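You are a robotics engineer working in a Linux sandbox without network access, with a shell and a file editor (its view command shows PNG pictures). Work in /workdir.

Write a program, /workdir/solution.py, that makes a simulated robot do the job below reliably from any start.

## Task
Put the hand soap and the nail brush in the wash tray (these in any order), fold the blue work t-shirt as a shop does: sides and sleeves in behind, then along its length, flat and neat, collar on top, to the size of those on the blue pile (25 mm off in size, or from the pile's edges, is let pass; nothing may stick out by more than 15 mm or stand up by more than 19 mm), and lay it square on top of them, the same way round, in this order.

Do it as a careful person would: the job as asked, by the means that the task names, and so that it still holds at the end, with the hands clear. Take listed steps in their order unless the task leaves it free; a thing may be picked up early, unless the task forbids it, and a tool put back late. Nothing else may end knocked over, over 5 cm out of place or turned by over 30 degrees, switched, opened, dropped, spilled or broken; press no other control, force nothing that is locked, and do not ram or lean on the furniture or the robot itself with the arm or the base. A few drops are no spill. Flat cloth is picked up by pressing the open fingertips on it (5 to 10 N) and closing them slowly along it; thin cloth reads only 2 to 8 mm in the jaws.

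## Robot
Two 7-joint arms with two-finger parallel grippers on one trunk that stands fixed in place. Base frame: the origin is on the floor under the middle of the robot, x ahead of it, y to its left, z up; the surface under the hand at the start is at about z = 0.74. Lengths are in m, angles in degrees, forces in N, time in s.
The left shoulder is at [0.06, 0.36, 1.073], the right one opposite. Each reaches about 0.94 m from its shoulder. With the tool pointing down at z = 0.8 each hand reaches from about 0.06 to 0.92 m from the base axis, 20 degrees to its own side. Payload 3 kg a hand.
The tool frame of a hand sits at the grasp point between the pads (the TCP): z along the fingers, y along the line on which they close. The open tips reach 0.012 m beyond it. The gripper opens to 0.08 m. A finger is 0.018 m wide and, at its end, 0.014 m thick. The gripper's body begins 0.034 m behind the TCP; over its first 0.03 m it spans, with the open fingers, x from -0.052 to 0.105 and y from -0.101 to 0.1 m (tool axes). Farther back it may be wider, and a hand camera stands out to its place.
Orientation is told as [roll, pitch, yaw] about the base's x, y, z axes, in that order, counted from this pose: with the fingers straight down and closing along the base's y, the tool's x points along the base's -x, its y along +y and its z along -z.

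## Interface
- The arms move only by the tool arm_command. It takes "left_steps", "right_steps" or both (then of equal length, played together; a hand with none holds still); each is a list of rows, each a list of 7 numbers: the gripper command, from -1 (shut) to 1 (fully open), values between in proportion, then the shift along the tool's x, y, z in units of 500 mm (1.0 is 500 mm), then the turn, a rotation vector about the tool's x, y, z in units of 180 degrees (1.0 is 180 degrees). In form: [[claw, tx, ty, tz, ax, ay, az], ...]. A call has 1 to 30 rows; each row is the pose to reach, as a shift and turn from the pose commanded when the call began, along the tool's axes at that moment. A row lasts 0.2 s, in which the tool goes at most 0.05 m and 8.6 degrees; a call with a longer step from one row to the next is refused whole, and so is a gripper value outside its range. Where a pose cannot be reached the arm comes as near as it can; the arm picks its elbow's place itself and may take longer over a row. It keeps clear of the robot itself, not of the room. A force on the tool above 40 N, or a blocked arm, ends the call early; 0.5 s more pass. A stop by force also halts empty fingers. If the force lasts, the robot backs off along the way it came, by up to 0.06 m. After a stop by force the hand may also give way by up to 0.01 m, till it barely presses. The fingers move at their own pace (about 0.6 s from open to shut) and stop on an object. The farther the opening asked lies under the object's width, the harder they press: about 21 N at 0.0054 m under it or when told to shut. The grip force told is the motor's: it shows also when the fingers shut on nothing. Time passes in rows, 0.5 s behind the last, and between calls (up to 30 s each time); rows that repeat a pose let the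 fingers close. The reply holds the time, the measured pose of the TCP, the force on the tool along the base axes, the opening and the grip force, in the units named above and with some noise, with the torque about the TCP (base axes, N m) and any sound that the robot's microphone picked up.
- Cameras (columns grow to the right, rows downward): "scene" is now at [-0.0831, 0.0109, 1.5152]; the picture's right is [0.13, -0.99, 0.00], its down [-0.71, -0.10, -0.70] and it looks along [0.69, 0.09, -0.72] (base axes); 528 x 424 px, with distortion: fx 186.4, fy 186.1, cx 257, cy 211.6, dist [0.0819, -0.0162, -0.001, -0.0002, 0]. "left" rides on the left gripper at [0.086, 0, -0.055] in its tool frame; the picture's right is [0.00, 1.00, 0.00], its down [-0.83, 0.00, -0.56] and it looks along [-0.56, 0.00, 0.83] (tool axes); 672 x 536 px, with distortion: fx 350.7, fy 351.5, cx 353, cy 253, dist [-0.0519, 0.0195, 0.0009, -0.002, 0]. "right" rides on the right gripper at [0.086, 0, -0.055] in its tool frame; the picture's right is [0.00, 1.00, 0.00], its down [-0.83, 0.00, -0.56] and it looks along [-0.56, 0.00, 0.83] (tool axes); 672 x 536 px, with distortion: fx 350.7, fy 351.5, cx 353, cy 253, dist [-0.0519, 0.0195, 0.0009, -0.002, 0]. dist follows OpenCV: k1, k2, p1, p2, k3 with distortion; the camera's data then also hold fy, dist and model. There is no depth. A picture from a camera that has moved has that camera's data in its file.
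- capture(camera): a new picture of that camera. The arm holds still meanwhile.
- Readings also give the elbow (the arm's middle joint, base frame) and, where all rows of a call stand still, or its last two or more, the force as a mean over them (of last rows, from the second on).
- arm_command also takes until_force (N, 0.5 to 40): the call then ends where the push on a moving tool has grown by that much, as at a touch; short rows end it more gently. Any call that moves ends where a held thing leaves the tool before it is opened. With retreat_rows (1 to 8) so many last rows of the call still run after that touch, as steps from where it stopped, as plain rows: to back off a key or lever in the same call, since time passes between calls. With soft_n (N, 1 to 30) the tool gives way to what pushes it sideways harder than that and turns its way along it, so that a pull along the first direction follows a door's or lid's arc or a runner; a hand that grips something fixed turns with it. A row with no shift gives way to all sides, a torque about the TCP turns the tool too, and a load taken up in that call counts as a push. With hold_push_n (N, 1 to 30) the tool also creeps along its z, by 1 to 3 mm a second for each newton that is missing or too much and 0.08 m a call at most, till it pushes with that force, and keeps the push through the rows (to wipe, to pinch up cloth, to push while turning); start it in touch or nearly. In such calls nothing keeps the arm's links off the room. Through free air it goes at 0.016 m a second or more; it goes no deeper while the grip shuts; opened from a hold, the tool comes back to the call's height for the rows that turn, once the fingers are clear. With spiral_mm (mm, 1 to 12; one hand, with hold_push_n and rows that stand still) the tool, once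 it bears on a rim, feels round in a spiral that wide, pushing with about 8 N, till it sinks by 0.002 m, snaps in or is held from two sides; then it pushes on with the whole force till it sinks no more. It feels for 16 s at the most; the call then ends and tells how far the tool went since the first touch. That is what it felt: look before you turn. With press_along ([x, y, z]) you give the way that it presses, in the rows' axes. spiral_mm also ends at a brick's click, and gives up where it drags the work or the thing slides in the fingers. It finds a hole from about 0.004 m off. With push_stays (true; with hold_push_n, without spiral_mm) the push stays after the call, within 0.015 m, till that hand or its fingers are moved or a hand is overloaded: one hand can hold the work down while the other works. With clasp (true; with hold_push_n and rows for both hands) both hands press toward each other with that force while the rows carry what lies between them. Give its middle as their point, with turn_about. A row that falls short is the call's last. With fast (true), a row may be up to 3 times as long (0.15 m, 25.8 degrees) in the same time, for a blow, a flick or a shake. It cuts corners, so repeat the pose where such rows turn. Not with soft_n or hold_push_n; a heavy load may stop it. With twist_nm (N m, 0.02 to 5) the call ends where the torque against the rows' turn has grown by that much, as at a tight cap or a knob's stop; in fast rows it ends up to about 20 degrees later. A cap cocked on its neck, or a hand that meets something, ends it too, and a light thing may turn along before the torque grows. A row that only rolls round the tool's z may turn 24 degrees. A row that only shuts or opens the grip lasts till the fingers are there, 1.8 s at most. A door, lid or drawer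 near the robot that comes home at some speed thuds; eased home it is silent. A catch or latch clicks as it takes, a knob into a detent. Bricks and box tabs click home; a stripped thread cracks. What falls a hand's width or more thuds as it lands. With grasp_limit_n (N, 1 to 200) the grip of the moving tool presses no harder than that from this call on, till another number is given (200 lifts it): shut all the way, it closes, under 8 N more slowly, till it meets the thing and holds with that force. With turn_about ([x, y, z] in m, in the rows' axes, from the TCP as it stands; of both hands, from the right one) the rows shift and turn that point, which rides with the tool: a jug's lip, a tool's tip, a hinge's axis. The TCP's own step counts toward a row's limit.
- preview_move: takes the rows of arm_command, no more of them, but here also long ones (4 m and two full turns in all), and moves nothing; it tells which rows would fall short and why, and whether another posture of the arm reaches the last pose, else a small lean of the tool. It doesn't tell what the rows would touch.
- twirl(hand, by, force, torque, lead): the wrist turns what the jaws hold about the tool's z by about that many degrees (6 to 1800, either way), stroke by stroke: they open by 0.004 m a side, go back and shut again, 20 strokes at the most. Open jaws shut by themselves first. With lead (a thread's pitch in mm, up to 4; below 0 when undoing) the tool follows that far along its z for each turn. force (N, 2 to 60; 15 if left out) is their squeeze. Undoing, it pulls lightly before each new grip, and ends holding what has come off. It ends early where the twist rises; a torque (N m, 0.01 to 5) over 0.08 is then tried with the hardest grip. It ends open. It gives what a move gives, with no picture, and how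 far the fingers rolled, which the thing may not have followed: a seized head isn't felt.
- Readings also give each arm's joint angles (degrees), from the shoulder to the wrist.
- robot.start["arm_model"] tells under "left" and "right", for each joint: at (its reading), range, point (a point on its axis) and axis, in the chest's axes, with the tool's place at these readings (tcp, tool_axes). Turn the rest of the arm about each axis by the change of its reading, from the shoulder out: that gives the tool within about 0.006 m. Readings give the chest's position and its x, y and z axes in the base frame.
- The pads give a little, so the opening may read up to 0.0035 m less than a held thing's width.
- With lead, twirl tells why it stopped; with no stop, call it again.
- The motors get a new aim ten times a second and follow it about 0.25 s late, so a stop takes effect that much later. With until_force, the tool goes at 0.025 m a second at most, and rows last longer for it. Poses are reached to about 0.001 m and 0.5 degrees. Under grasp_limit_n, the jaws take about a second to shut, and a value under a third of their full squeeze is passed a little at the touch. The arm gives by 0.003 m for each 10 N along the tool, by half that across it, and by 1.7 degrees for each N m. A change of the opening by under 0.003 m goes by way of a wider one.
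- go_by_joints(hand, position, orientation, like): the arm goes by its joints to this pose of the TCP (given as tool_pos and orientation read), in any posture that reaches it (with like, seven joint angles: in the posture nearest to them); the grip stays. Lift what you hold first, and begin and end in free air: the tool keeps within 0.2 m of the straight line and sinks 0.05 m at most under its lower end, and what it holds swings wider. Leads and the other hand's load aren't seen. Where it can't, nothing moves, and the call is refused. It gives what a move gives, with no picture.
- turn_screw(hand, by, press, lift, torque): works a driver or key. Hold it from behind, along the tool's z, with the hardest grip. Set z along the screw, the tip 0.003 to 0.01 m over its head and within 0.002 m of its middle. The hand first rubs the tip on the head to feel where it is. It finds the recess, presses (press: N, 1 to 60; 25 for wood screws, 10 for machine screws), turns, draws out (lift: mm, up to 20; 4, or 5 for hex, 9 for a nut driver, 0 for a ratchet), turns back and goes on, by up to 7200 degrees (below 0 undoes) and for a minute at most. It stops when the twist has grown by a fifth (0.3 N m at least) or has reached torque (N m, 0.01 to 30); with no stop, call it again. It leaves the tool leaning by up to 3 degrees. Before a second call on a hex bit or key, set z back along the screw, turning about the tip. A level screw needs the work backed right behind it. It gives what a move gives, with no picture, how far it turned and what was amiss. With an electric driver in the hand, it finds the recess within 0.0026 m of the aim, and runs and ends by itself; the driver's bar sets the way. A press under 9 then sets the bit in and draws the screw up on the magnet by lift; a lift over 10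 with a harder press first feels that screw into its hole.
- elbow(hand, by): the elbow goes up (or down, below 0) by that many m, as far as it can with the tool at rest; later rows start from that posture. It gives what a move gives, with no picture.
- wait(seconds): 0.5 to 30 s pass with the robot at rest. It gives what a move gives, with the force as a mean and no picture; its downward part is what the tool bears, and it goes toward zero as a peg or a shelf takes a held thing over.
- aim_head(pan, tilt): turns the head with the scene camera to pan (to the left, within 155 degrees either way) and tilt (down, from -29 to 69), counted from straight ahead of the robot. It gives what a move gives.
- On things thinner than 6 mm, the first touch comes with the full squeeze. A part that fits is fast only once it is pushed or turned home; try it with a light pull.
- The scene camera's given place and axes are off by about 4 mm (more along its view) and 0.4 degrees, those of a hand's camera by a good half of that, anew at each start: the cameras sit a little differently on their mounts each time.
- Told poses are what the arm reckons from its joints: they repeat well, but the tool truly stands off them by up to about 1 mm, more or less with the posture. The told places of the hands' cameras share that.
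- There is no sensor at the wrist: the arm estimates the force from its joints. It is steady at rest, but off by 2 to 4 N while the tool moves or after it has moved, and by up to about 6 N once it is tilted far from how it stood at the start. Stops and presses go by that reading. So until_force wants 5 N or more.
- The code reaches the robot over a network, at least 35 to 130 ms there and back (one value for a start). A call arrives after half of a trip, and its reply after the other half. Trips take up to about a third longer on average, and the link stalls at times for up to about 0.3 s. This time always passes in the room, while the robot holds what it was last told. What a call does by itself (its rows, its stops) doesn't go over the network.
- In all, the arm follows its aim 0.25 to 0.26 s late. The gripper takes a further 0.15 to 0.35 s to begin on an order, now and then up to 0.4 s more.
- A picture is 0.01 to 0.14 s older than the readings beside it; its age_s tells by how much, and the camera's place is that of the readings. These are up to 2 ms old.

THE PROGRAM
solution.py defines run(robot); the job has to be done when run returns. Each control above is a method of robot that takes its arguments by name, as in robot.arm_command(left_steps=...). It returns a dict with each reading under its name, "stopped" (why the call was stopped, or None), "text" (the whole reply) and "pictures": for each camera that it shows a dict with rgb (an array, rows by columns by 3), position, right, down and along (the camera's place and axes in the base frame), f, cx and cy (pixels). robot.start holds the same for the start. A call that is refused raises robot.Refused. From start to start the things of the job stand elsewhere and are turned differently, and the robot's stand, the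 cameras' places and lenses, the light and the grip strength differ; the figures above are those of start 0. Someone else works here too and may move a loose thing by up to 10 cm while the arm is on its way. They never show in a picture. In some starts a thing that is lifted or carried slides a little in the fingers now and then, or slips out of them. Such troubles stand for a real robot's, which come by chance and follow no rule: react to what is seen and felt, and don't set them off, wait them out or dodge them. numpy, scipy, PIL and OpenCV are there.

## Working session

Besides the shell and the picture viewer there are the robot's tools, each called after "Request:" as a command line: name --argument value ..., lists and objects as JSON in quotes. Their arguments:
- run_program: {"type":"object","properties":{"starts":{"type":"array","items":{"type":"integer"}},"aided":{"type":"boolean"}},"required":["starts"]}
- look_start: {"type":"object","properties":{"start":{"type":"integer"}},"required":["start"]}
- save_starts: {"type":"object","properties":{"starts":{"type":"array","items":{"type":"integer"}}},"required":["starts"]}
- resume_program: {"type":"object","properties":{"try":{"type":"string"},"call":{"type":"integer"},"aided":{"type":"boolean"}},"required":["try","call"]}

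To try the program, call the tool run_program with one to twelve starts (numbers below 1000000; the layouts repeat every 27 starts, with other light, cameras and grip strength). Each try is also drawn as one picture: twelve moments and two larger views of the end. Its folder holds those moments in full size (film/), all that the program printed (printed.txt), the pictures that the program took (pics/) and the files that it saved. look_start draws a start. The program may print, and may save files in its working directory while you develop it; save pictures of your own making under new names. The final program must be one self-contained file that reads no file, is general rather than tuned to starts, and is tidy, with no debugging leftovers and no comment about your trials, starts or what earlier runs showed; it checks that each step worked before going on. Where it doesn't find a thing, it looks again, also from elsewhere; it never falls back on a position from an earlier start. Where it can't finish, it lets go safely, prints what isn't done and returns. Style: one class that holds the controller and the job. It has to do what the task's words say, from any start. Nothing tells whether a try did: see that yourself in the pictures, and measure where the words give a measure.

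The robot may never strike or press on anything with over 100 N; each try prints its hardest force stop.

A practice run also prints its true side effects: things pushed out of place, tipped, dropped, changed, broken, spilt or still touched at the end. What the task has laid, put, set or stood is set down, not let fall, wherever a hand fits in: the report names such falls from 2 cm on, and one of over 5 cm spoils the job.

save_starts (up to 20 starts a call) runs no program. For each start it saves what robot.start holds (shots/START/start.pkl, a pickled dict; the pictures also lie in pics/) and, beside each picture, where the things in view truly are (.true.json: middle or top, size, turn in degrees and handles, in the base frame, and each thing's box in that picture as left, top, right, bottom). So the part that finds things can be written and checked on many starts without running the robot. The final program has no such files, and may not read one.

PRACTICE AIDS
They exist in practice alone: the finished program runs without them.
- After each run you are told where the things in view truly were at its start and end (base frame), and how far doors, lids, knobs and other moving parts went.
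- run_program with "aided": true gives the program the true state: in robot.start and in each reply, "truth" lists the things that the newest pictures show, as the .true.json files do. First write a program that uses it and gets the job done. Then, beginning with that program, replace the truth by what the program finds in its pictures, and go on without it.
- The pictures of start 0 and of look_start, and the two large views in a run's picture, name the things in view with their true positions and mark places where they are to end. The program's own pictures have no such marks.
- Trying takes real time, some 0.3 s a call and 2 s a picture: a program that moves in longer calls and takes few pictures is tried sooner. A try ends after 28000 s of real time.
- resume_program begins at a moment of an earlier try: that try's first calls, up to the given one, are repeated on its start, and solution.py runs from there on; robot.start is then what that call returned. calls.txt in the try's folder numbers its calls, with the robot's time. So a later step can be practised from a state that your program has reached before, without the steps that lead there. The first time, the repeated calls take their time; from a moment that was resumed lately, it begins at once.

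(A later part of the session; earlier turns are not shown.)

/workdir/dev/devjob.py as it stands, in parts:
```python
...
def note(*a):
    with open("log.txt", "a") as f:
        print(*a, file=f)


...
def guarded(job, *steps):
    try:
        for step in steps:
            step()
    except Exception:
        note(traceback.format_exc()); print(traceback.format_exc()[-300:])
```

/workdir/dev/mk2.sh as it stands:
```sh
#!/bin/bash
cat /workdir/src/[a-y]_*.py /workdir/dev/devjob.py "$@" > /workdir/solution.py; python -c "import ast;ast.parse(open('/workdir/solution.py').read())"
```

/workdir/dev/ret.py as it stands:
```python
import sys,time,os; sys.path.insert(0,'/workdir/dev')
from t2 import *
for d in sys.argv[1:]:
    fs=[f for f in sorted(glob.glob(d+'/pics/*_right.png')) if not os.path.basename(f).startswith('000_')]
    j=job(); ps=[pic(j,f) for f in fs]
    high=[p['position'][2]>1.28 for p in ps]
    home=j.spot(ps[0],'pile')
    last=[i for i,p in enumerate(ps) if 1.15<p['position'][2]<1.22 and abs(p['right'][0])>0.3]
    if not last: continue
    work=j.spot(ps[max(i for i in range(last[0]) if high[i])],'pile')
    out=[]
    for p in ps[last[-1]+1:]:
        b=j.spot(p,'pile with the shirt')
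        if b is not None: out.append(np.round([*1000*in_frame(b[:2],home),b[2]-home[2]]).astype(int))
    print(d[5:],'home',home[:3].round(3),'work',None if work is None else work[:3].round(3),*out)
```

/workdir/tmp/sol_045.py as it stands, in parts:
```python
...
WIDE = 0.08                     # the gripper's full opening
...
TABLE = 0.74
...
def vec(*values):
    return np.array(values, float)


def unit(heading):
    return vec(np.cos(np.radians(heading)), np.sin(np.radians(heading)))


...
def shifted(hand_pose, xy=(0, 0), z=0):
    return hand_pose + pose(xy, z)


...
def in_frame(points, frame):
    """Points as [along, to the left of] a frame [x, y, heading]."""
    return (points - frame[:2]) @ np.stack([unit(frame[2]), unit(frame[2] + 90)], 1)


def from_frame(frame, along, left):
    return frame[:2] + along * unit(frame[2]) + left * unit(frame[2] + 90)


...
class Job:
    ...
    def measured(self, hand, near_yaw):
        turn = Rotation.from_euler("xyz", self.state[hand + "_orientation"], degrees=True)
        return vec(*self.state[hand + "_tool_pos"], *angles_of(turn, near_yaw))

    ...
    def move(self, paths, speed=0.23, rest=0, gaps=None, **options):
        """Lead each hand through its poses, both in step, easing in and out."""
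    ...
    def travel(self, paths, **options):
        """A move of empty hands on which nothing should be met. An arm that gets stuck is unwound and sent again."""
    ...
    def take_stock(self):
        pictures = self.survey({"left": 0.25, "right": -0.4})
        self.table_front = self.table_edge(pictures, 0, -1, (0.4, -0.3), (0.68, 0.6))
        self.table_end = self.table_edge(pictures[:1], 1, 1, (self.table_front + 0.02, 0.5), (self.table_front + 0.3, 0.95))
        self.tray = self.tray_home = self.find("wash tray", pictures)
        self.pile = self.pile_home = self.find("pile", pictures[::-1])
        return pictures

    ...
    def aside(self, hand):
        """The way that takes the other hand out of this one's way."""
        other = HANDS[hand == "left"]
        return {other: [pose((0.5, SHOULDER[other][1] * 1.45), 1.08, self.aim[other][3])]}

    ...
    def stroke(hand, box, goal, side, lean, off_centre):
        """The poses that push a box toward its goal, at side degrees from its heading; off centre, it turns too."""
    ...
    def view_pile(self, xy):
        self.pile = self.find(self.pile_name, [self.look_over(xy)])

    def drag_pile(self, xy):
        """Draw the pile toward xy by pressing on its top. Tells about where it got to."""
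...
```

```bash
cd /workdir && python dev/ret.py runs/042*; tail -62 runs/045_start2034/calls.txt | tr '\n' ';'; ls runs/045_start2034/pics | tail -30 | tr '\n' ' '
```

```text
042_start2000 home [ 0.817 -0.467 -7.677] work [ 0.612 -0.353 36.714] [-207   54   37] [-175   -8   23] [-6 28  3] [ -4 -14   2]
042_start2002 home [ 0.781 -0.539 -4.725] work [ 0.619 -0.341 36.988] [-177  166   37] [-132    5   -3] [-63   2   0] [-9  5  2]
042_start2003 home [  0.787  -0.516 -11.469] work [ 0.612 -0.345 35.15 ] [-209  126   46] [-135   -2   16] [-3 24  4] [-1 -2  4]
042_start2005 home [ 0.818 -0.42  -6.797] work [ 0.618 -0.346 36.284] [ -3 160  14] [53 -1 20]
042_start2006 home [ 0.759 -0.526 10.834] work [ 0.618 -0.335 35.371] [-64   5   0] [-4  5  2]
042_start2008 home [ 0.783 -0.516  4.655] work [ 0.626 -0.331 35.3  ] [-98   1  -1] [-10   5   2]
042_start2009 home [ 0.835 -0.42  -5.256] work [ 0.619 -0.343 36.862] [-71 153  19] [-35  -1   8] [-7  3  4]
042_start2011 home [ 0.847 -0.473 -3.753] work [ 0.623 -0.336 35.67 ] [-237  117   39] [-187    0   12] [-7 19  4]
042_start2012 home [  0.828  -0.481 -16.222] work [ 0.611 -0.35  36.836] [-225   36   43] [ -4 126   8] [37  6 28]
042_start2014 home [ 0.809 -0.511 -6.97 ] work [ 0.611 -0.352 36.032] [-176    3    3] [-5  9  3]
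042_start2015 home [ 0.855 -0.496 18.409] work [ 0.619 -0.334 34.725] [-186  231   16] [-151    6    0] [-95   8   3] [-12  11   4]
```

```bash
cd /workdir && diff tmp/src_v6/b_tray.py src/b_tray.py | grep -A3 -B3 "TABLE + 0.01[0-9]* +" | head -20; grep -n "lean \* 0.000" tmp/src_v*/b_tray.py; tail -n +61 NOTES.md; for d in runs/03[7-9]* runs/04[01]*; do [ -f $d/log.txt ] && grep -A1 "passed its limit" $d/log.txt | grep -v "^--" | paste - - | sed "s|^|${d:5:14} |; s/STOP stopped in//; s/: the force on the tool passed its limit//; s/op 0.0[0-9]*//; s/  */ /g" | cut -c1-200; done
```

```text
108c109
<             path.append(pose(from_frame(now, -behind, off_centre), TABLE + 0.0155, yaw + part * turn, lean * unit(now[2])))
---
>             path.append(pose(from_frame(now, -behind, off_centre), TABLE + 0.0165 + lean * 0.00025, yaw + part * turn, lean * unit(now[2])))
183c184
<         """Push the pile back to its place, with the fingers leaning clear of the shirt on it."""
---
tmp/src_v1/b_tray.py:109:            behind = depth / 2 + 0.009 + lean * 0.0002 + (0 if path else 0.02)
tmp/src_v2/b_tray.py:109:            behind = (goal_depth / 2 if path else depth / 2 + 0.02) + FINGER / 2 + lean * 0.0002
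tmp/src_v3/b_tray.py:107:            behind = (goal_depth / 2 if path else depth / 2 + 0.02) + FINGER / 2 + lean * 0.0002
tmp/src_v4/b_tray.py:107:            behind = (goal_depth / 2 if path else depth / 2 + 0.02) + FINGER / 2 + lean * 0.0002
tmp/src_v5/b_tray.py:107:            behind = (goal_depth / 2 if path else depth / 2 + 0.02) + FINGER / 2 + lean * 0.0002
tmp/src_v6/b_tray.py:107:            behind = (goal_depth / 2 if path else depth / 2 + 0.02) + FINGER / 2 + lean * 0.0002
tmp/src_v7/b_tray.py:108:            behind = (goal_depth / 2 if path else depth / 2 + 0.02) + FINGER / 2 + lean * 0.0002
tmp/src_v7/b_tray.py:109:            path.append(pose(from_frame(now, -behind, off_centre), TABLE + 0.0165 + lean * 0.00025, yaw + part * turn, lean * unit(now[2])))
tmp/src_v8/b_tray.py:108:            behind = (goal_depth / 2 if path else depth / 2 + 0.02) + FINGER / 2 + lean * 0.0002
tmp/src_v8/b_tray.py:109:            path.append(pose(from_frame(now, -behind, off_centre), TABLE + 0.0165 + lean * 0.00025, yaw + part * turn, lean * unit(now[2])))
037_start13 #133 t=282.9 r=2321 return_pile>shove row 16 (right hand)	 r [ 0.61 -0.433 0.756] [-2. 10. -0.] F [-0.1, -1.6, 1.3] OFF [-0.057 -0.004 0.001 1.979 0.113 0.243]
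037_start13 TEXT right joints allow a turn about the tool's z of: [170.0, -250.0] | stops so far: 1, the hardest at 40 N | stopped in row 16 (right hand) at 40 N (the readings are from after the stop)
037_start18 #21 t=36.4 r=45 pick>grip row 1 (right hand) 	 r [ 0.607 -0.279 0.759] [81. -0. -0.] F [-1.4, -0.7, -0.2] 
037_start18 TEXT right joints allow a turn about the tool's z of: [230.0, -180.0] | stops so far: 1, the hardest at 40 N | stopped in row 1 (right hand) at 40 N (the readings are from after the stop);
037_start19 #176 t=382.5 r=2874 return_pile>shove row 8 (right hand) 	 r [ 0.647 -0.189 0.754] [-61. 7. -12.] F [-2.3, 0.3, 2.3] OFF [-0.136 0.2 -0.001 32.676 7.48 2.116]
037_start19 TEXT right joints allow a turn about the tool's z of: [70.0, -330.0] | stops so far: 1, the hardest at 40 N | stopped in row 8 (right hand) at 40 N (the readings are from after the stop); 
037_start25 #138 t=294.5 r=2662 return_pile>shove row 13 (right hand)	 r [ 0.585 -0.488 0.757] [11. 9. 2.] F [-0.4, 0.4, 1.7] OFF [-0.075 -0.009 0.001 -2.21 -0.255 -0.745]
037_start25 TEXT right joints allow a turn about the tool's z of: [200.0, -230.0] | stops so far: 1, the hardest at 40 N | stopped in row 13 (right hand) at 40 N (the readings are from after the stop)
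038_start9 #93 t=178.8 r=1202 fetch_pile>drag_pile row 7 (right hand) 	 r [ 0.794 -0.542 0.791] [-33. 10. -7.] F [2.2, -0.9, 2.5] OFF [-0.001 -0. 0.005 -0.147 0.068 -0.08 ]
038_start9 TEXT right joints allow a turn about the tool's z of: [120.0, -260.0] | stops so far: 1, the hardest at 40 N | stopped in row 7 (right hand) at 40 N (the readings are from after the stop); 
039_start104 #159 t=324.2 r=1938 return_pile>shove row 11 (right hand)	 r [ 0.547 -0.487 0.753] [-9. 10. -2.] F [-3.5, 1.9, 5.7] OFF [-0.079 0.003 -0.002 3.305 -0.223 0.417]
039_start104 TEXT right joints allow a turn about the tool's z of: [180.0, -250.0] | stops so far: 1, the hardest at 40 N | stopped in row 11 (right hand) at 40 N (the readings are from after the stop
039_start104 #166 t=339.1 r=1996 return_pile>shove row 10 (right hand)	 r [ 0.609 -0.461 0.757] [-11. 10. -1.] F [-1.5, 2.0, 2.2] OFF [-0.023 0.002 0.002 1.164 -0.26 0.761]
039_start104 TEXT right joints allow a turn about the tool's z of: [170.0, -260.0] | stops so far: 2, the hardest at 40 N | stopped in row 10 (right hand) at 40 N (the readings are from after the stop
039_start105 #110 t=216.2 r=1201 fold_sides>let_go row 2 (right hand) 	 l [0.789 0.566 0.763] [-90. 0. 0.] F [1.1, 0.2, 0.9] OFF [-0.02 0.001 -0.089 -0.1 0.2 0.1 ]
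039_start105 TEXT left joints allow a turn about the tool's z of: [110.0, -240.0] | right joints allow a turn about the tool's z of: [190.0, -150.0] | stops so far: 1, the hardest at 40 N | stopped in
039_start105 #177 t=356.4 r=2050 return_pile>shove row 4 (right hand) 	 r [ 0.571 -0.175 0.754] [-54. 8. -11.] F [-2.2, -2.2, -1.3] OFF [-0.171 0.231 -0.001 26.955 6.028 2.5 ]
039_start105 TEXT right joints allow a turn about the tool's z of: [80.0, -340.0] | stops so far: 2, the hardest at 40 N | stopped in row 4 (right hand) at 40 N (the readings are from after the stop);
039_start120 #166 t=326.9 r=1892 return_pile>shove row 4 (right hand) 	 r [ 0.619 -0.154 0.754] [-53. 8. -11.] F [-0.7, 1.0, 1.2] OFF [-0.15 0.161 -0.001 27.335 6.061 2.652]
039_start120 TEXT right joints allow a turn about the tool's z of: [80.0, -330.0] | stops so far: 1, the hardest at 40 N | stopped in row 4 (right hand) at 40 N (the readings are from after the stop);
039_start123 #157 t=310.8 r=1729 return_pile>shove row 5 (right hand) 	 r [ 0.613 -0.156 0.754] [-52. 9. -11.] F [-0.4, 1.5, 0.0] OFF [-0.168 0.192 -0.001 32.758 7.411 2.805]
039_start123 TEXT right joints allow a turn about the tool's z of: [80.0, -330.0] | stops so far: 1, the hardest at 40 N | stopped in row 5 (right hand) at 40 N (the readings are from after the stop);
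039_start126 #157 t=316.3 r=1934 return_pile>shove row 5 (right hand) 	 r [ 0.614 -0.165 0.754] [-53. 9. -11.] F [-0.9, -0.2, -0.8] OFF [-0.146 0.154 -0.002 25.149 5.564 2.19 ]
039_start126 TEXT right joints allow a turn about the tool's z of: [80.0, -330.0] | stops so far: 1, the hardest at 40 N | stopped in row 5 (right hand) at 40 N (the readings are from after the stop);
```

```bash
cd /workdir
cat > dev/r22.py <<'E'


VARIANTS = {
    "high": ((0.019,) * 5, 10, {}),
    "low": ((0.0155,) * 5, 10, {}),
    "ramp": ((0.016, 0.016, 0.0172, 0.0188, 0.020), 10, {}),
    "lift": ((0.016, 0.016, 0.0195, 0.0205, 0.0215), 10, {}),
    "soft": ((0.0165,) * 5, 10, {"soft_n": 5}),
    "lift18": ((0.017, 0.017, 0.0205, 0.0215, 0.0225), 18, {}),
}


class V(Dev):
    def push(self, name, box, goal, side):
        heights, lean, options = VARIANTS[name]
        path = self.stroke("right", box, goal, side, lean, 0)
        for place, z in zip(path, heights):
            place[2] = TABLE + z
        start, *path = path
        self.travel({"right": [shifted(start, z=0.12), shifted(start, z=0.03)]}, gaps={"right": WIDE})
        ok = None
        if self.move({"right": [start]}, until_force=8):
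            ok = self.move({"right": path}, speed=0.06, **options)
        end = self.measured("right", self.aim["right"][3])
        note("RESULT", name, side, ok, round(1000 * np.linalg.norm(end[:2] - path[0][:2])), round(1000 * np.linalg.norm(path[-1][:2] - path[0][:2])),
             (end - path[-1]).round(4), self.state["right_force"], (self.state["stopped"] or "")[-30:])
        clear = shifted(self.aim["right"], -0.015 * unit(box[2] + side), 0.004)
        self.travel({"right": [clear, shifted(clear, z=0.08)]})
        return from_frame(end[[0, 1, 3]], *in_frame(box[:2], path[0][[0, 1, 3]]))


def run(robot):
    j = V(robot); j.take_stock(); home = j.pile.copy(); home[0] = 0.81; home[1] = min(home[1], -0.5)
    j.travel(j.aside("right"))
    names = list(VARIANTS); first = int(abs(home[2]) * 100) % 6
    def one(name):
        j.view_pile(j.drag_pile(from_frame(home, -0.17, 0)))
        goal = vec(*from_frame(j.pile, 0.17, 0), *j.pile[2:])
        j.pile[:2] = j.push(name, j.pile.copy(), goal, 0)
    for k in range(12):
        guarded(j, lambda: one(names[(first + k) % 6]))
E
dev/mk2.sh dev/r22.py
```

```text
(no output)
```

Request:
run_program --starts '[0,9,15,18,19,20,23,26]' --aided true

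```text
start 0: the program ran to its end; ended at 300 s after 127 calls; force stops 9, the hardest at 40 N; side effects: shop pile was pushed out of place; picture: runs/046_start0/film.png
truly, at the start (base frame, m): hand soap middle [0.604, -0.107, 0.752], turned -89.0 degrees; wash tray top [0.695, 0.33, 0.744], turned -90.0 degrees; nail brush middle [0.621, -0.206, 0.753], turned -115.0 degrees; blue work t-shirt middle [0.768, -0.025, 0.764], its own corners (two of the hem, then the upper outer ends) [[0.737, 0.151, 0.75], [0.764, 0.064, 0.741], [0.823, 0.102, 0.741], [0.798, 0.022, 0.784]], the middle of its top edge [0.762, 0.011, 0.776], 22% lying open; wash tray middle [0.695, 0.33, 0.751], turned -90.0 degrees; folded blue t-shirt middle [0.803, -0.542, 0.769], turned -97.0 degrees; folded blue t-shirt middle [0.807, -0.555, 0.749], turned -99.0 degrees
truly, at the end (base frame, m): hand soap middle [0.604, -0.107, 0.752], turned -89.0 degrees; wash tray top [0.695, 0.33, 0.744], turned -90.0 degrees; nail brush middle [0.621, -0.206, 0.753], turned -115.0 degrees; blue work t-shirt middle [0.768, -0.025, 0.764], its own corners (two of the hem, then the upper outer ends) [[0.737, 0.151, 0.75], [0.764, 0.064, 0.741], [0.823, 0.102, 0.741], [0.798, 0.022, 0.784]], the middle of its top edge [0.762, 0.011, 0.776], 22% lying open; folded blue t-shirt middle [0.752, -0.494, 0.769], turned -72.0 degrees; folded blue t-shirt middle [0.76, -0.5, 0.749], turned -74.0 degrees; wash tray middle [0.695, 0.33, 0.751], turned -90.0 degrees

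start 9: the program ran to its end; ended at 296 s after 128 calls; force stops 9, the hardest at 40 N; side effects: shop pile was pushed out of place; picture: runs/046_start9/film.png
truly, at the start (base frame, m): hand soap middle [0.613, -0.108, 0.752], turned -87.0 degrees; wash tray top [0.695, 0.33, 0.744], turned -90.0 degrees; nail brush middle [0.612, -0.259, 0.753], turned -103.0 degrees; blue work t-shirt middle [0.768, -0.025, 0.764], its own corners (two of the hem, then the upper outer ends) [[0.737, 0.15, 0.75], [0.764, 0.064, 0.741], [0.823, 0.102, 0.741], [0.798, 0.021, 0.784]], the middle of its top edge [0.762, 0.011, 0.776], 22% lying open; wash tray middle [0.695, 0.33, 0.751], turned -90.0 degrees; folded blue t-shirt middle [0.835, -0.532, 0.769], turned -82.0 degrees; folded blue t-shirt middle [0.839, -0.531, 0.749], turned -84.0 degrees
truly, at the end (base frame, m): hand soap middle [0.613, -0.108, 0.752], turned -87.0 degrees; wash tray top [0.695, 0.33, 0.744], turned -90.0 degrees; nail brush middle [0.612, -0.259, 0.753], turned -103.0 degrees; blue work t-shirt middle [0.768, -0.025, 0.764], its own corners (two of the hem, then the upper outer ends) [[0.737, 0.15, 0.75], [0.764, 0.064, 0.741], [0.823, 0.102, 0.741], [0.798, 0.021, 0.784]], the middle of its top edge [0.762, 0.011, 0.776], 22% lying open; folded blue t-shirt middle [0.736, -0.516, 0.769], turned -61.0 degrees; folded blue t-shirt middle [0.742, -0.529, 0.749], turned -64.0 degrees; wash tray middle [0.695, 0.33, 0.751], turned -90.0 degrees

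start 15: the program ran to its end; ended at 289 s after 126 calls; force stops 11, the hardest at 40 N; side effects: shop pile was pushed out of place; picture: runs/046_start15/film.png
truly, at the start (base frame, m): hand soap middle [0.609, -0.152, 0.752], turned -86.0 degrees; wash tray top [0.695, 0.33, 0.744], turned -90.0 degrees; nail brush middle [0.629, -0.276, 0.753], turned -60.0 degrees; blue work t-shirt middle [0.768, -0.025, 0.764], its own corners (two of the hem, then the upper outer ends) [[0.737, 0.15, 0.75], [0.764, 0.064, 0.741], [0.823, 0.102, 0.741], [0.798, 0.021, 0.784]], the middle of its top edge [0.762, 0.011, 0.776], 22% lying open; wash tray middle [0.695, 0.33, 0.751], turned -90.0 degrees
truly, at the end (base frame, m): hand soap middle [0.609, -0.152, 0.752], turned -86.0 degrees; wash tray top [0.695, 0.33, 0.744], turned -90.0 degrees; nail brush middle [0.629, -0.276, 0.753], turned -60.0 degrees; blue work t-shirt middle [0.768, -0.025, 0.764], its own corners (two of the hem, then the upper outer ends) [[0.737, 0.15, 0.75], [0.764, 0.064, 0.741], [0.823, 0.102, 0.741], [0.798, 0.021, 0.784]], the middle of its top edge [0.762, 0.011, 0.776], 22% lying open; folded blue t-shirt middle [0.741, -0.49, 0.769], turned -83.0 degrees; folded blue t-shirt middle [0.749, -0.49, 0.749], turned -86.0 degrees; wash tray middle [0.695, 0.33, 0.751], turned -90.0 degrees

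start 18: the program ran to its end; ended at 287 s after 126 calls; force stops 9, the hardest at 40 N; side effects: shop pile was pushed out of place; picture: runs/046_start18/film.png
truly, at the start (base frame, m): hand soap middle [0.626, -0.149, 0.752], turned -121.0 degrees; wash tray top [0.695, 0.33, 0.744], turned -90.0 degrees; nail brush middle [0.606, -0.277, 0.753], turned -99.0 degrees; blue work t-shirt middle [0.768, -0.025, 0.764], its own corners (two of the hem, then the upper outer ends) [[0.737, 0.15, 0.75], [0.764, 0.064, 0.741], [0.823, 0.102, 0.741], [0.798, 0.021, 0.784]], the middle of its top edge [0.762, 0.011, 0.776], 22% lying open; wash tray middle [0.695, 0.33, 0.751], turned -90.0 degrees
truly, at the end (base frame, m): hand soap middle [0.626, -0.149, 0.752], turned -121.0 degrees; wash tray top [0.695, 0.33, 0.744], turned -90.0 degrees; nail brush middle [0.605, -0.275, 0.753], turned -101.0 degrees; blue work t-shirt middle [0.768, -0.025, 0.764], its own corners (two of the hem, then the upper outer ends) [[0.737, 0.15, 0.75], [0.764, 0.064, 0.741], [0.823, 0.102, 0.741], [0.798, 0.021, 0.784]], the middle of its top edge [0.762, 0.011, 0.776], 22% lying open; folded blue t-shirt middle [0.754, -0.486, 0.769], turned -93.0 degrees; folded blue t-shirt middle [0.766, -0.498, 0.749], turned -95.0 degrees; wash tray middle [0.695, 0.33, 0.751], turned -90.0 degrees

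start 19: the program ran to its end; ended at 310 s after 128 calls; force stops 7, the hardest at 40 N; side effects: shop pile was pushed out of place; picture: runs/046_start19/film.png
truly, at the start (base frame, m): hand soap middle [0.69, -0.267, 0.752], turned -82.0 degrees; wash tray top [0.695, 0.33, 0.744], turned -90.0 degrees; nail brush middle [0.608, -0.252, 0.753], turned -92.0 degrees; blue work t-shirt middle [0.768, -0.025, 0.764], its own corners (two of the hem, then the upper outer ends) [[0.737, 0.151, 0.75], [0.764, 0.064, 0.741], [0.823, 0.102, 0.741], [0.798, 0.022, 0.784]], the middle of its top edge [0.762, 0.011, 0.776], 22% lying open; wash tray middle [0.695, 0.33, 0.751], turned -90.0 degrees; folded blue t-shirt middle [0.792, -0.533, 0.769], turned -93.0 degrees; folded blue t-shirt middle [0.797, -0.545, 0.749], turned -95.0 degrees
truly, at the end (base frame, m): hand soap middle [0.69, -0.267, 0.752], turned -82.0 degrees; wash tray top [0.695, 0.33, 0.744], turned -90.0 degrees; nail brush middle [0.608, -0.252, 0.753], turned -92.0 degrees; blue work t-shirt middle [0.768, -0.025, 0.764], its own corners (two of the hem, then the upper outer ends) [[0.737, 0.151, 0.75], [0.764, 0.064, 0.741], [0.823, 0.102, 0.741], [0.798, 0.022, 0.784]], the middle of its top edge [0.762, 0.011, 0.776], 22% lying open; folded blue t-shirt middle [0.805, -0.48, 0.749], turned -73.0 degrees; folded blue t-shirt middle [0.804, -0.47, 0.769], turned -71.0 degrees; wash tray middle [0.695, 0.33, 0.751], turned -90.0 degrees

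start 20: the program ran to its end; ended at 290 s after 126 calls; force stops 11, the hardest at 40 N; side effects: shop pile was pushed out of place; picture: runs/046_start20/film.png
truly, at the start (base frame, m): hand soap middle [0.702, -0.267, 0.752], turned -94.0 degrees; wash tray top [0.695, 0.33, 0.744], turned -90.0 degrees; nail brush middle [0.605, -0.313, 0.753], turned -93.0 degrees; blue work t-shirt middle [0.768, -0.025, 0.764], its own corners (two of the hem, then the upper outer ends) [[0.737, 0.15, 0.75], [0.764, 0.064, 0.741], [0.823, 0.102, 0.741], [0.798, 0.021, 0.784]], the middle of its top edge [0.762, 0.011, 0.776], 22% lying open; wash tray middle [0.695, 0.33, 0.751], turned -90.0 degrees
truly, at the end (base frame, m): hand soap middle [0.702, -0.267, 0.752], turned -94.0 degrees; wash tray top [0.695, 0.33, 0.744], turned -90.0 degrees; nail brush middle [0.56, -0.287, 0.753], turned -164.0 degrees; blue work t-shirt middle [0.768, -0.025, 0.764], its own corners (two of the hem, then the upper outer ends) [[0.737, 0.15, 0.75], [0.764, 0.064, 0.741], [0.823, 0.102, 0.741], [0.798, 0.021, 0.784]], the middle of its top edge [0.762, 0.011, 0.776], 22% lying open; folded blue t-shirt middle [0.716, -0.473, 0.769], turned -80.0 degrees; folded blue t-shirt middle [0.722, -0.471, 0.749], turned -82.0 degrees; wash tray middle [0.695, 0.33, 0.751], turned -90.0 degrees

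start 23: the program ran to its end; ended at 283 s after 127 calls; force stops 9, the hardest at 40 N; side effects: shop pile was pushed out of place; picture: runs/046_start23/film.png
truly, at the start (base frame, m): hand soap middle [0.6, -0.197, 0.752], turned -108.0 degrees; wash tray top [0.695, 0.33, 0.744], turned -90.0 degrees; nail brush middle [0.571, -0.304, 0.753], turned -96.0 degrees; blue work t-shirt middle [0.768, -0.025, 0.764], its own corners (two of the hem, then the upper outer ends) [[0.737, 0.15, 0.75], [0.764, 0.064, 0.741], [0.823, 0.102, 0.741], [0.798, 0.021, 0.784]], the middle of its top edge [0.762, 0.011, 0.776], 22% lying open; wash tray middle [0.695, 0.33, 0.751], turned -90.0 degrees
truly, at the end (base frame, m): hand soap middle [0.6, -0.197, 0.752], turned -108.0 degrees; wash tray top [0.695, 0.33, 0.744], turned -90.0 degrees; nail brush middle [0.571, -0.304, 0.753], turned -96.0 degrees; blue work t-shirt middle [0.768, -0.025, 0.764], its own corners (two of the hem, then the upper outer ends) [[0.737, 0.15, 0.75], [0.764, 0.064, 0.741], [0.823, 0.102, 0.741], [0.798, 0.021, 0.784]], the middle of its top edge [0.762, 0.011, 0.776], 22% lying open; folded blue t-shirt middle [0.723, -0.504, 0.769], turned -79.0 degrees; folded blue t-shirt middle [0.732, -0.503, 0.749], turned -81.0 degrees; wash tray middle [0.695, 0.33, 0.751], turned -90.0 degrees

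start 26: the program ran to its end; ended at 312 s after 131 calls; force stops 5, the hardest at 40 N; side effects: shop pile was pushed out of place; picture: runs/046_start26/film.png
truly, at the start (base frame, m): hand soap middle [0.63, -0.143, 0.752], turned -93.0 degrees; wash tray top [0.695, 0.33, 0.744], turned -90.0 degrees; nail brush middle [0.674, -0.286, 0.753], turned -93.0 degrees; blue work t-shirt middle [0.768, -0.025, 0.764], its own corners (two of the hem, then the upper outer ends) [[0.737, 0.15, 0.75], [0.764, 0.064, 0.741], [0.823, 0.102, 0.741], [0.798, 0.021, 0.784]], the middle of its top edge [0.762, 0.011, 0.776], 22% lying open; wash tray middle [0.695, 0.33, 0.751], turned -90.0 degrees
truly, at the end (base frame, m): hand soap middle [0.63, -0.143, 0.752], turned -93.0 degrees; wash tray top [0.695, 0.33, 0.744], turned -90.0 degrees; nail brush middle [0.675, -0.276, 0.753], turned -86.0 degrees; blue work t-shirt middle [0.768, -0.025, 0.764], its own corners (two of the hem, then the upper outer ends) [[0.737, 0.15, 0.75], [0.764, 0.064, 0.741], [0.823, 0.102, 0.741], [0.798, 0.021, 0.784]], the middle of its top edge [0.762, 0.011, 0.776], 22% lying open; folded blue t-shirt middle [0.763, -0.475, 0.749], turned -39.0 degrees; folded blue t-shirt middle [0.768, -0.462, 0.769], turned -37.0 degrees; wash tray middle [0.695, 0.33, 0.751], turned -90.0 degrees
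```

```bash
cd /workdir; cat runs/046*/log.txt | grep RESULT | sort -s -k2,2 | cut -c8-130; grep -h "passed its limit" runs/046*/log.txt | awk '{print $4}' | sort | uniq -c
```

```text
high 0 False 70 170 [-0.1    0.005 -0.     0.131  0.11   0.216] [-1.3, -0.3, 0.2] d pose is now the measured one
high 0 False 63 170 [-0.105 -0.019  0.002 -0.148 -0.03   0.169] [-0.3, 0.1, 0.8] d pose is now the measured one
high 0 False 45 170 [-0.123  0.022  0.     0.034  0.198 -0.029] [0.4, 0.7, 0.2] d pose is now the measured one
high 0 False 79 170 [-0.091  0.001  0.003 -0.03  -0.002 -0.104] [0.3, 1.4, 0.0] d pose is now the measured one
high 0 False 59 170 [-0.107  0.029  0.001  0.158  0.007  0.027] [-1.7, 0.0, -0.2] d pose is now the measured one
high 0 False 71 170 [-0.098  0.012  0.001 -0.294 -0.019 -0.149] [-0.7, -1.0, 0.2] d pose is now the measured one
high 0 False 63 170 [-0.107 -0.009  0.001  0.021 -0.208  0.085] [-2.0, -0.8, 1.8] d pose is now the measured one
high 0 False 164 170 [-0.007  0.001  0.    -0.087 -0.025  0.08 ] [-4.0, -1.3, 3.0] d pose is now the measured one
high 0 False 56 170 [-0.11   0.031 -0.    -0.105 -0.294  0.062] [0.4, 0.4, 1.0] d pose is now the measured one
high 0 False 79 170 [-0.091  0.002  0.    -0.142 -0.112 -0.217] [1.2, -1.0, -0.2] d pose is now the measured one
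high 0 False 69 170 [-0.1    0.014  0.001  0.231 -0.093  0.054] [0.1, -0.9, -0.4] d pose is now the measured one
high 0 True 170 170 [-0.    -0.001  0.    -0.242 -0.203  0.043] [-1.4, -1.0, -0.6] 
high 0 True 170 170 [ 0.    -0.     0.    -0.076  0.08  -0.196] [-2.8, -0.7, 1.6] 
high 0 False 67 170 [-0.071 -0.075  0.001 -0.028 -0.066 -0.076] [-0.1, -1.6, -2.3] d pose is now the measured one
high 0 False 74 170 [-0.094 -0.019  0.     0.038 -0.064 -0.206] [1.0, 1.6, -0.2] d pose is now the measured one
high 0 False 61 170 [-0.102 -0.039  0.001 -0.228 -0.231 -0.236] [0.7, 1.2, -0.9] d pose is now the measured one
lift 0 False 119 170 [-0.051 -0.004  0.     0.073 -0.101  0.005] [0.3, -1.2, -0.3] d pose is now the measured one
lift 0 False 100 170 [-0.067 -0.022 -0.    -0.145  0.065 -0.214] [-0.9, 0.0, 0.1] d pose is now the measured one
lift 0 False 146 170 [-0.024  0.004 -0.    -0.452 -0.615 -0.113] [-0.8, 0.4, -0.4] d pose is now the measured one
lift 0 False 87 170 [-0.082 -0.008 -0.001  0.052 -0.018  0.206] [-1.0, 0.0, 0.6] d pose is now the measured one
lift 0 False 31 170 [-0.131  0.046 -0.003 -0.171 -0.01  -0.028] [-1.2, 1.1, -0.9] d pose is now the measured one
lift 0 False 68 170 [-0.1    0.019 -0.    -0.024  0.018  0.093] [-1.2, 0.5, 0.3] d pose is now the measured one
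lift 0 False 129 170 [-0.041  0.001  0.002 -0.18   0.097  0.169] [-3.0, 0.9, 0.8] d pose is now the measured one
lift 0 False 103 170 [-0.066 -0.016  0.     0.024 -0.174 -0.137] [-0.3, -0.7, 0.7] d pose is now the measured one
lift 0 False 98 170 [-0.071  0.011 -0.     0.045 -0.44  -0.223] [0.3, -1.8, 0.3] d pose is now the measured one
lift 0 False 131 170 [-0.039 -0.004 -0.    -0.161  0.117 -0.218] [0.6, -0.3, 0.3] d pose is now the measured one
lift 0 False 68 170 [-0.1    0.02  -0.001  0.132 -0.113 -0.054] [-1.1, 0.4, -0.5] d pose is now the measured one
lift 0 False 69 170 [-0.101  0.002 -0.001 -0.009 -0.498  0.108] [-0.3, -0.1, -1.0] d pose is now the measured one
lift 0 True 168 170 [-0.002  0.     0.004 -0.28   0.215 -0.157] [-7.5, -2.8, 6.8] 
lift 0 True 166 170 [-0.    -0.005  0.009  0.051  0.148 -0.118] [-7.0, -11.4, 14.5] 
lift 0 False 70 170 [-0.095 -0.031  0.001 -0.456 -0.101 -0.009] [2.3, -1.0, -1.2] d pose is now the measured one
lift 0 False 98 170 [-0.065 -0.031  0.     0.027 -0.     0.226] [-0.5, -1.9, -0.1] d pose is now the measured one
lift18 0 False 59 170 [-0.111  0.007  0.003  0.145  0.003  0.045] [0.3, -0.2, 0.0] d pose is now the measured one
lift18 0 False 59 170 [-0.109 -0.019  0.001 -0.244  0.111 -0.059] [0.7, 1.1, 1.3] d pose is now the measured one
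lift18 0 False 49 170 [-0.119  0.023 -0.002 -0.038  0.059 -0.221] [-0.9, 0.9, 1.2] d pose is now the measured one
lift18 0 False 52 170 [-0.118  0.004  0.001 -0.073  0.303  0.062] [0.8, -0.4, 1.2] d pose is now the measured one
lift18 0 False 40 170 [-0.125  0.034  0.001  0.109 -0.235 -0.101] [-1.3, 0.4, 1.0] d pose is now the measured one
lift18 0 False 50 170 [-0.119  0.015 -0.001  0.049 -0.097  0.028] [-0.7, 0.2, 0.2] d pose is now the measured one
lift18 0 False 76 170 [-0.093 -0.006  0.002 -0.075 -0.093 -0.126] [-2.1, -1.3, 2.9] d pose is now the measured one
lift18 0 False 59 170 [-0.106 -0.031  0.004 -0.317  0.247 -0.134] [-0.6, -0.5, 1.0] d pose is now the measured one
lift18 0 False 73 170 [-0.097  0.007  0.003  0.066  0.101  0.013] [-1.8, -1.0, 1.0] d pose is now the measured one
lift18 0 False 67 170 [-0.102 -0.016  0.002  0.093  0.267 -0.418] [0.3, -0.1, 0.6] d pose is now the measured one
lift18 0 False 34 170 [-0.134  0.02  -0.001 -0.047  0.082 -0.125] [-0.4, 0.1, 0.2] d pose is now the measured one
lift18 0 False 58 170 [-0.112 -0.006  0.001  0.07  -0.001  0.022] [-1.3, -0.3, -1.0] d pose is now the measured one
lift18 0 False 34 170 [-0.126 -0.051 -0.    -0.139  0.18  -0.183] [-3.5, -0.7, 1.2] d pose is now the measured one
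lift18 0 False 58 170 [-0.076 -0.083  0.004  0.056  0.474 -0.178] [-1.1, -2.0, 1.9] d pose is now the measured one
lift18 0 False 59 170 [-0.11  -0.019  0.001  0.044  0.08   0.126] [2.1, -0.9, -2.0] d pose is now the measured one
lift18 0 False 59 170 [-0.104 -0.039  0.002 -0.08   0.307 -0.531] [1.1, 0.4, -1.7] d pose is now the measured one
low 0 True 170 170 [ 0.    -0.     0.     0.027  0.1    0.003] [-0.5, -0.1, -0.7] 
low 0 True 170 170 [ 0.     0.001 -0.     0.124  0.192  0.061] [-1.1, 0.7, 0.3] 
low 0 True 170 170 [-0.    -0.    -0.001 -0.074 -0.018 -0.11 ] [-1.3, 1.0, -0.4] 
low 0 True 169 170 [-0.001  0.001 -0.     0.264 -0.1    0.145] [-2.3, 0.8, 1.9] 
low 0 True 170 170 [-0.     0.    -0.001  0.077 -0.166  0.158] [-2.0, 0.7, 0.5] 
low 0 True 170 170 [-0.    -0.    -0.001 -0.137 -0.201  0.   ] [-2.9, -0.1, -0.9] 
low 0 True 170 170 [ 0.     0.     0.     0.18  -0.004 -0.068] [-1.1, -1.6, 1.1] 
low 0 True 170 170 [-0.    -0.     0.    -0.138 -0.097 -0.035] [-3.5, -0.6, 0.6] 
low 0 False 98 170 [-0.07   0.017  0.001 -0.017 -0.122 -0.075] [1.2, -0.9, 0.2] d pose is now the measured one
low 0 True 170 170 [-0.    -0.     0.     0.073 -0.003 -0.086] [-0.1, -0.3, 1.0] 
low 0 True 171 170 [ 0.001 -0.     0.     0.071  0.026  0.209] [-0.6, -0.1, -2.3] 
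low 0 False 73 170 [-0.097 -0.009  0.001 -0.182 -0.186 -0.15 ] [-0.6, -0.6, -1.2] d pose is now the measured one
low 0 True 171 170 [ 0.002  0.     0.001  0.075  0.168 -0.126] [-0.6, -3.0, -2.1] 
low 0 True 170 170 [-0.     0.     0.    -0.057 -0.206  0.056] [-2.1, -1.9, -2.7] 
low 0 True 170 170 [-0.     0.    -0.    -0.006 -0.137  0.174] [0.9, 2.8, -1.8] 
low 0 True 170 170 [ 0.    -0.001  0.    -0.037  0.08   0.343] [1.3, -0.5, -0.1] 
ramp 0 True 170 170 [ 0.    -0.001  0.001  0.114 -0.111  0.212] [-2.6, 0.1, 2.8] 
ramp 0 True 171 170 [ 0.     0.001 -0.     0.13  -0.006  0.022] [-1.1, 0.0, -0.8] 
ramp 0 True 170 170 [ 0.    -0.     0.    -0.059 -0.001 -0.01 ] [-2.3, 0.3, 1.0] 
ramp 0 False 73 170 [-0.097 -0.003 -0.001 -0.124 -0.104  0.072] [-0.7, 0.7, 0.4] d pose is now the measured one
ramp 0 True 170 170 [-0.     0.     0.    -0.034 -0.315 -0.042] [-1.9, 0.4, 0.5] 
ramp 0 False 94 170 [-0.076  0.008 -0.001 -0.059 -0.092  0.097] [-0.2, -0.7, -0.5] d pose is now the measured one
ramp 0 True 170 170 [-0.    -0.     0.001 -0.126 -0.    -0.121] [-4.0, -1.3, 1.7] 
ramp 0 False 111 170 [-0.058 -0.011 -0.     0.249 -0.284 -0.112] [-0.4, -2.3, 0.0] d pose is now the measured one
ramp 0 False 145 170 [-0.025  0.005  0.001  0.016  0.001  0.003] [-0.4, -1.4, 2.7] d pose is now the measured one
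ramp 0 False 76 170 [-0.094 -0.003 -0.001 -0.036 -0.203  0.085] [0.6, -1.0, 0.2] d pose is now the measured one
ramp 0 False 70 170 [-0.1    0.005 -0.003 -0.379 -0.204 -0.052] [-0.7, -0.4, 0.2] d pose is now the measured one
ramp 0 False 70 170 [-0.099 -0.014 -0.002  0.008  0.029 -0.194] [-0.5, -1.3, -0.5] d pose is now the measured one
ramp 0 True 169 170 [-0.002  0.001 -0.001 -0.12  -0.261  0.055] [-3.2, -1.8, 0.5] 
ramp 0 True 170 170 [ 0.    -0.001  0.003  0.139 -0.019  0.015] [-2.5, -5.0, 2.4] 
ramp 0 False 82 170 [-0.085 -0.022 -0.001  0.187 -0.277  0.268] [3.3, 0.0, -1.2] d pose is now the measured one
ramp 0 False 164 170 [-0.005 -0.004  0.002  0.18  -0.013  0.029] [2.7, 0.6, -0.6] d pose is now the measured one
soft 0 False 83 170 [-0.087  0.011 -0.    -0.001 -0.012 -0.098] [-0.3, 1.5, -1.2] d pose is now the measured one
soft 0 False 71 170 [-0.099 -0.009 -0.    -0.022 -0.318  0.162] [-1.2, 1.5, -0.8] d pose is now the measured one
soft 0 False 72 170 [-0.095  0.024  0.    -0.13  -0.102  0.002] [-0.2, 0.0, 0.9] d pose is now the measured one
soft 0 True 169 170 [-0.001 -0.     0.001 -0.097  0.397 -0.052] [-3.2, 0.1, 1.7] 
soft 0 False 145 170 [-0.024  0.009  0.     0.063  0.104 -0.333] [-0.7, -0.2, -0.3] d pose is now the measured one
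soft 0 False 114 170 [-0.055  0.011 -0.     0.203 -0.208 -0.027] [-0.7, 0.4, 0.3] d pose is now the measured one
soft 0 True 170 170 [ 0.    -0.    -0.    -0.484  1.377  0.57 ] [-3.1, -1.2, -0.2] 
soft 0 True 169 170 [-0.001  0.     0.004  0.001  0.121  0.337] [-1.9, -0.3, 3.1] 
soft 0 False 52 170 [-0.117  0.016  0.001  0.017 -0.126 -0.179] [-0.5, -0.7, 2.1] d pose is now the measured one
soft 0 False 111 170 [-0.058 -0.006  0.002  0.041  0.178  0.224] [-1.5, -1.3, 1.6] d pose is now the measured one
soft 0 True 169 170 [-0.001 -0.     0.001 -0.22   0.034 -0.348] [-2.6, -0.8, 0.2] 
soft 0 False 85 170 [-0.085 -0.     0.    -0.109 -0.4   -0.117] [-1.4, -0.8, -0.6] d pose is now the measured one
soft 0 False 60 170 [-0.104 -0.035  0.001 -0.006  0.979  0.229] [-0.6, -2.2, -1.0] d pose is now the measured one
soft 0 True 168 170 [-0.002  0.001  0.003  0.104  3.163 -0.24 ] [-5.5, -4.5, 1.7] 
soft 0 False 89 170 [-0.08  -0.01   0.001  0.224 -0.625  0.159] [0.5, -0.2, 0.1] d pose is now the measured one
soft 0 True 169 170 [-0.001  0.    -0.001 -0.138 -0.28  -0.111] [0.6, 1.3, -1.0] 
     70 allow
      5 one>drag_pile
     65 one>push
```

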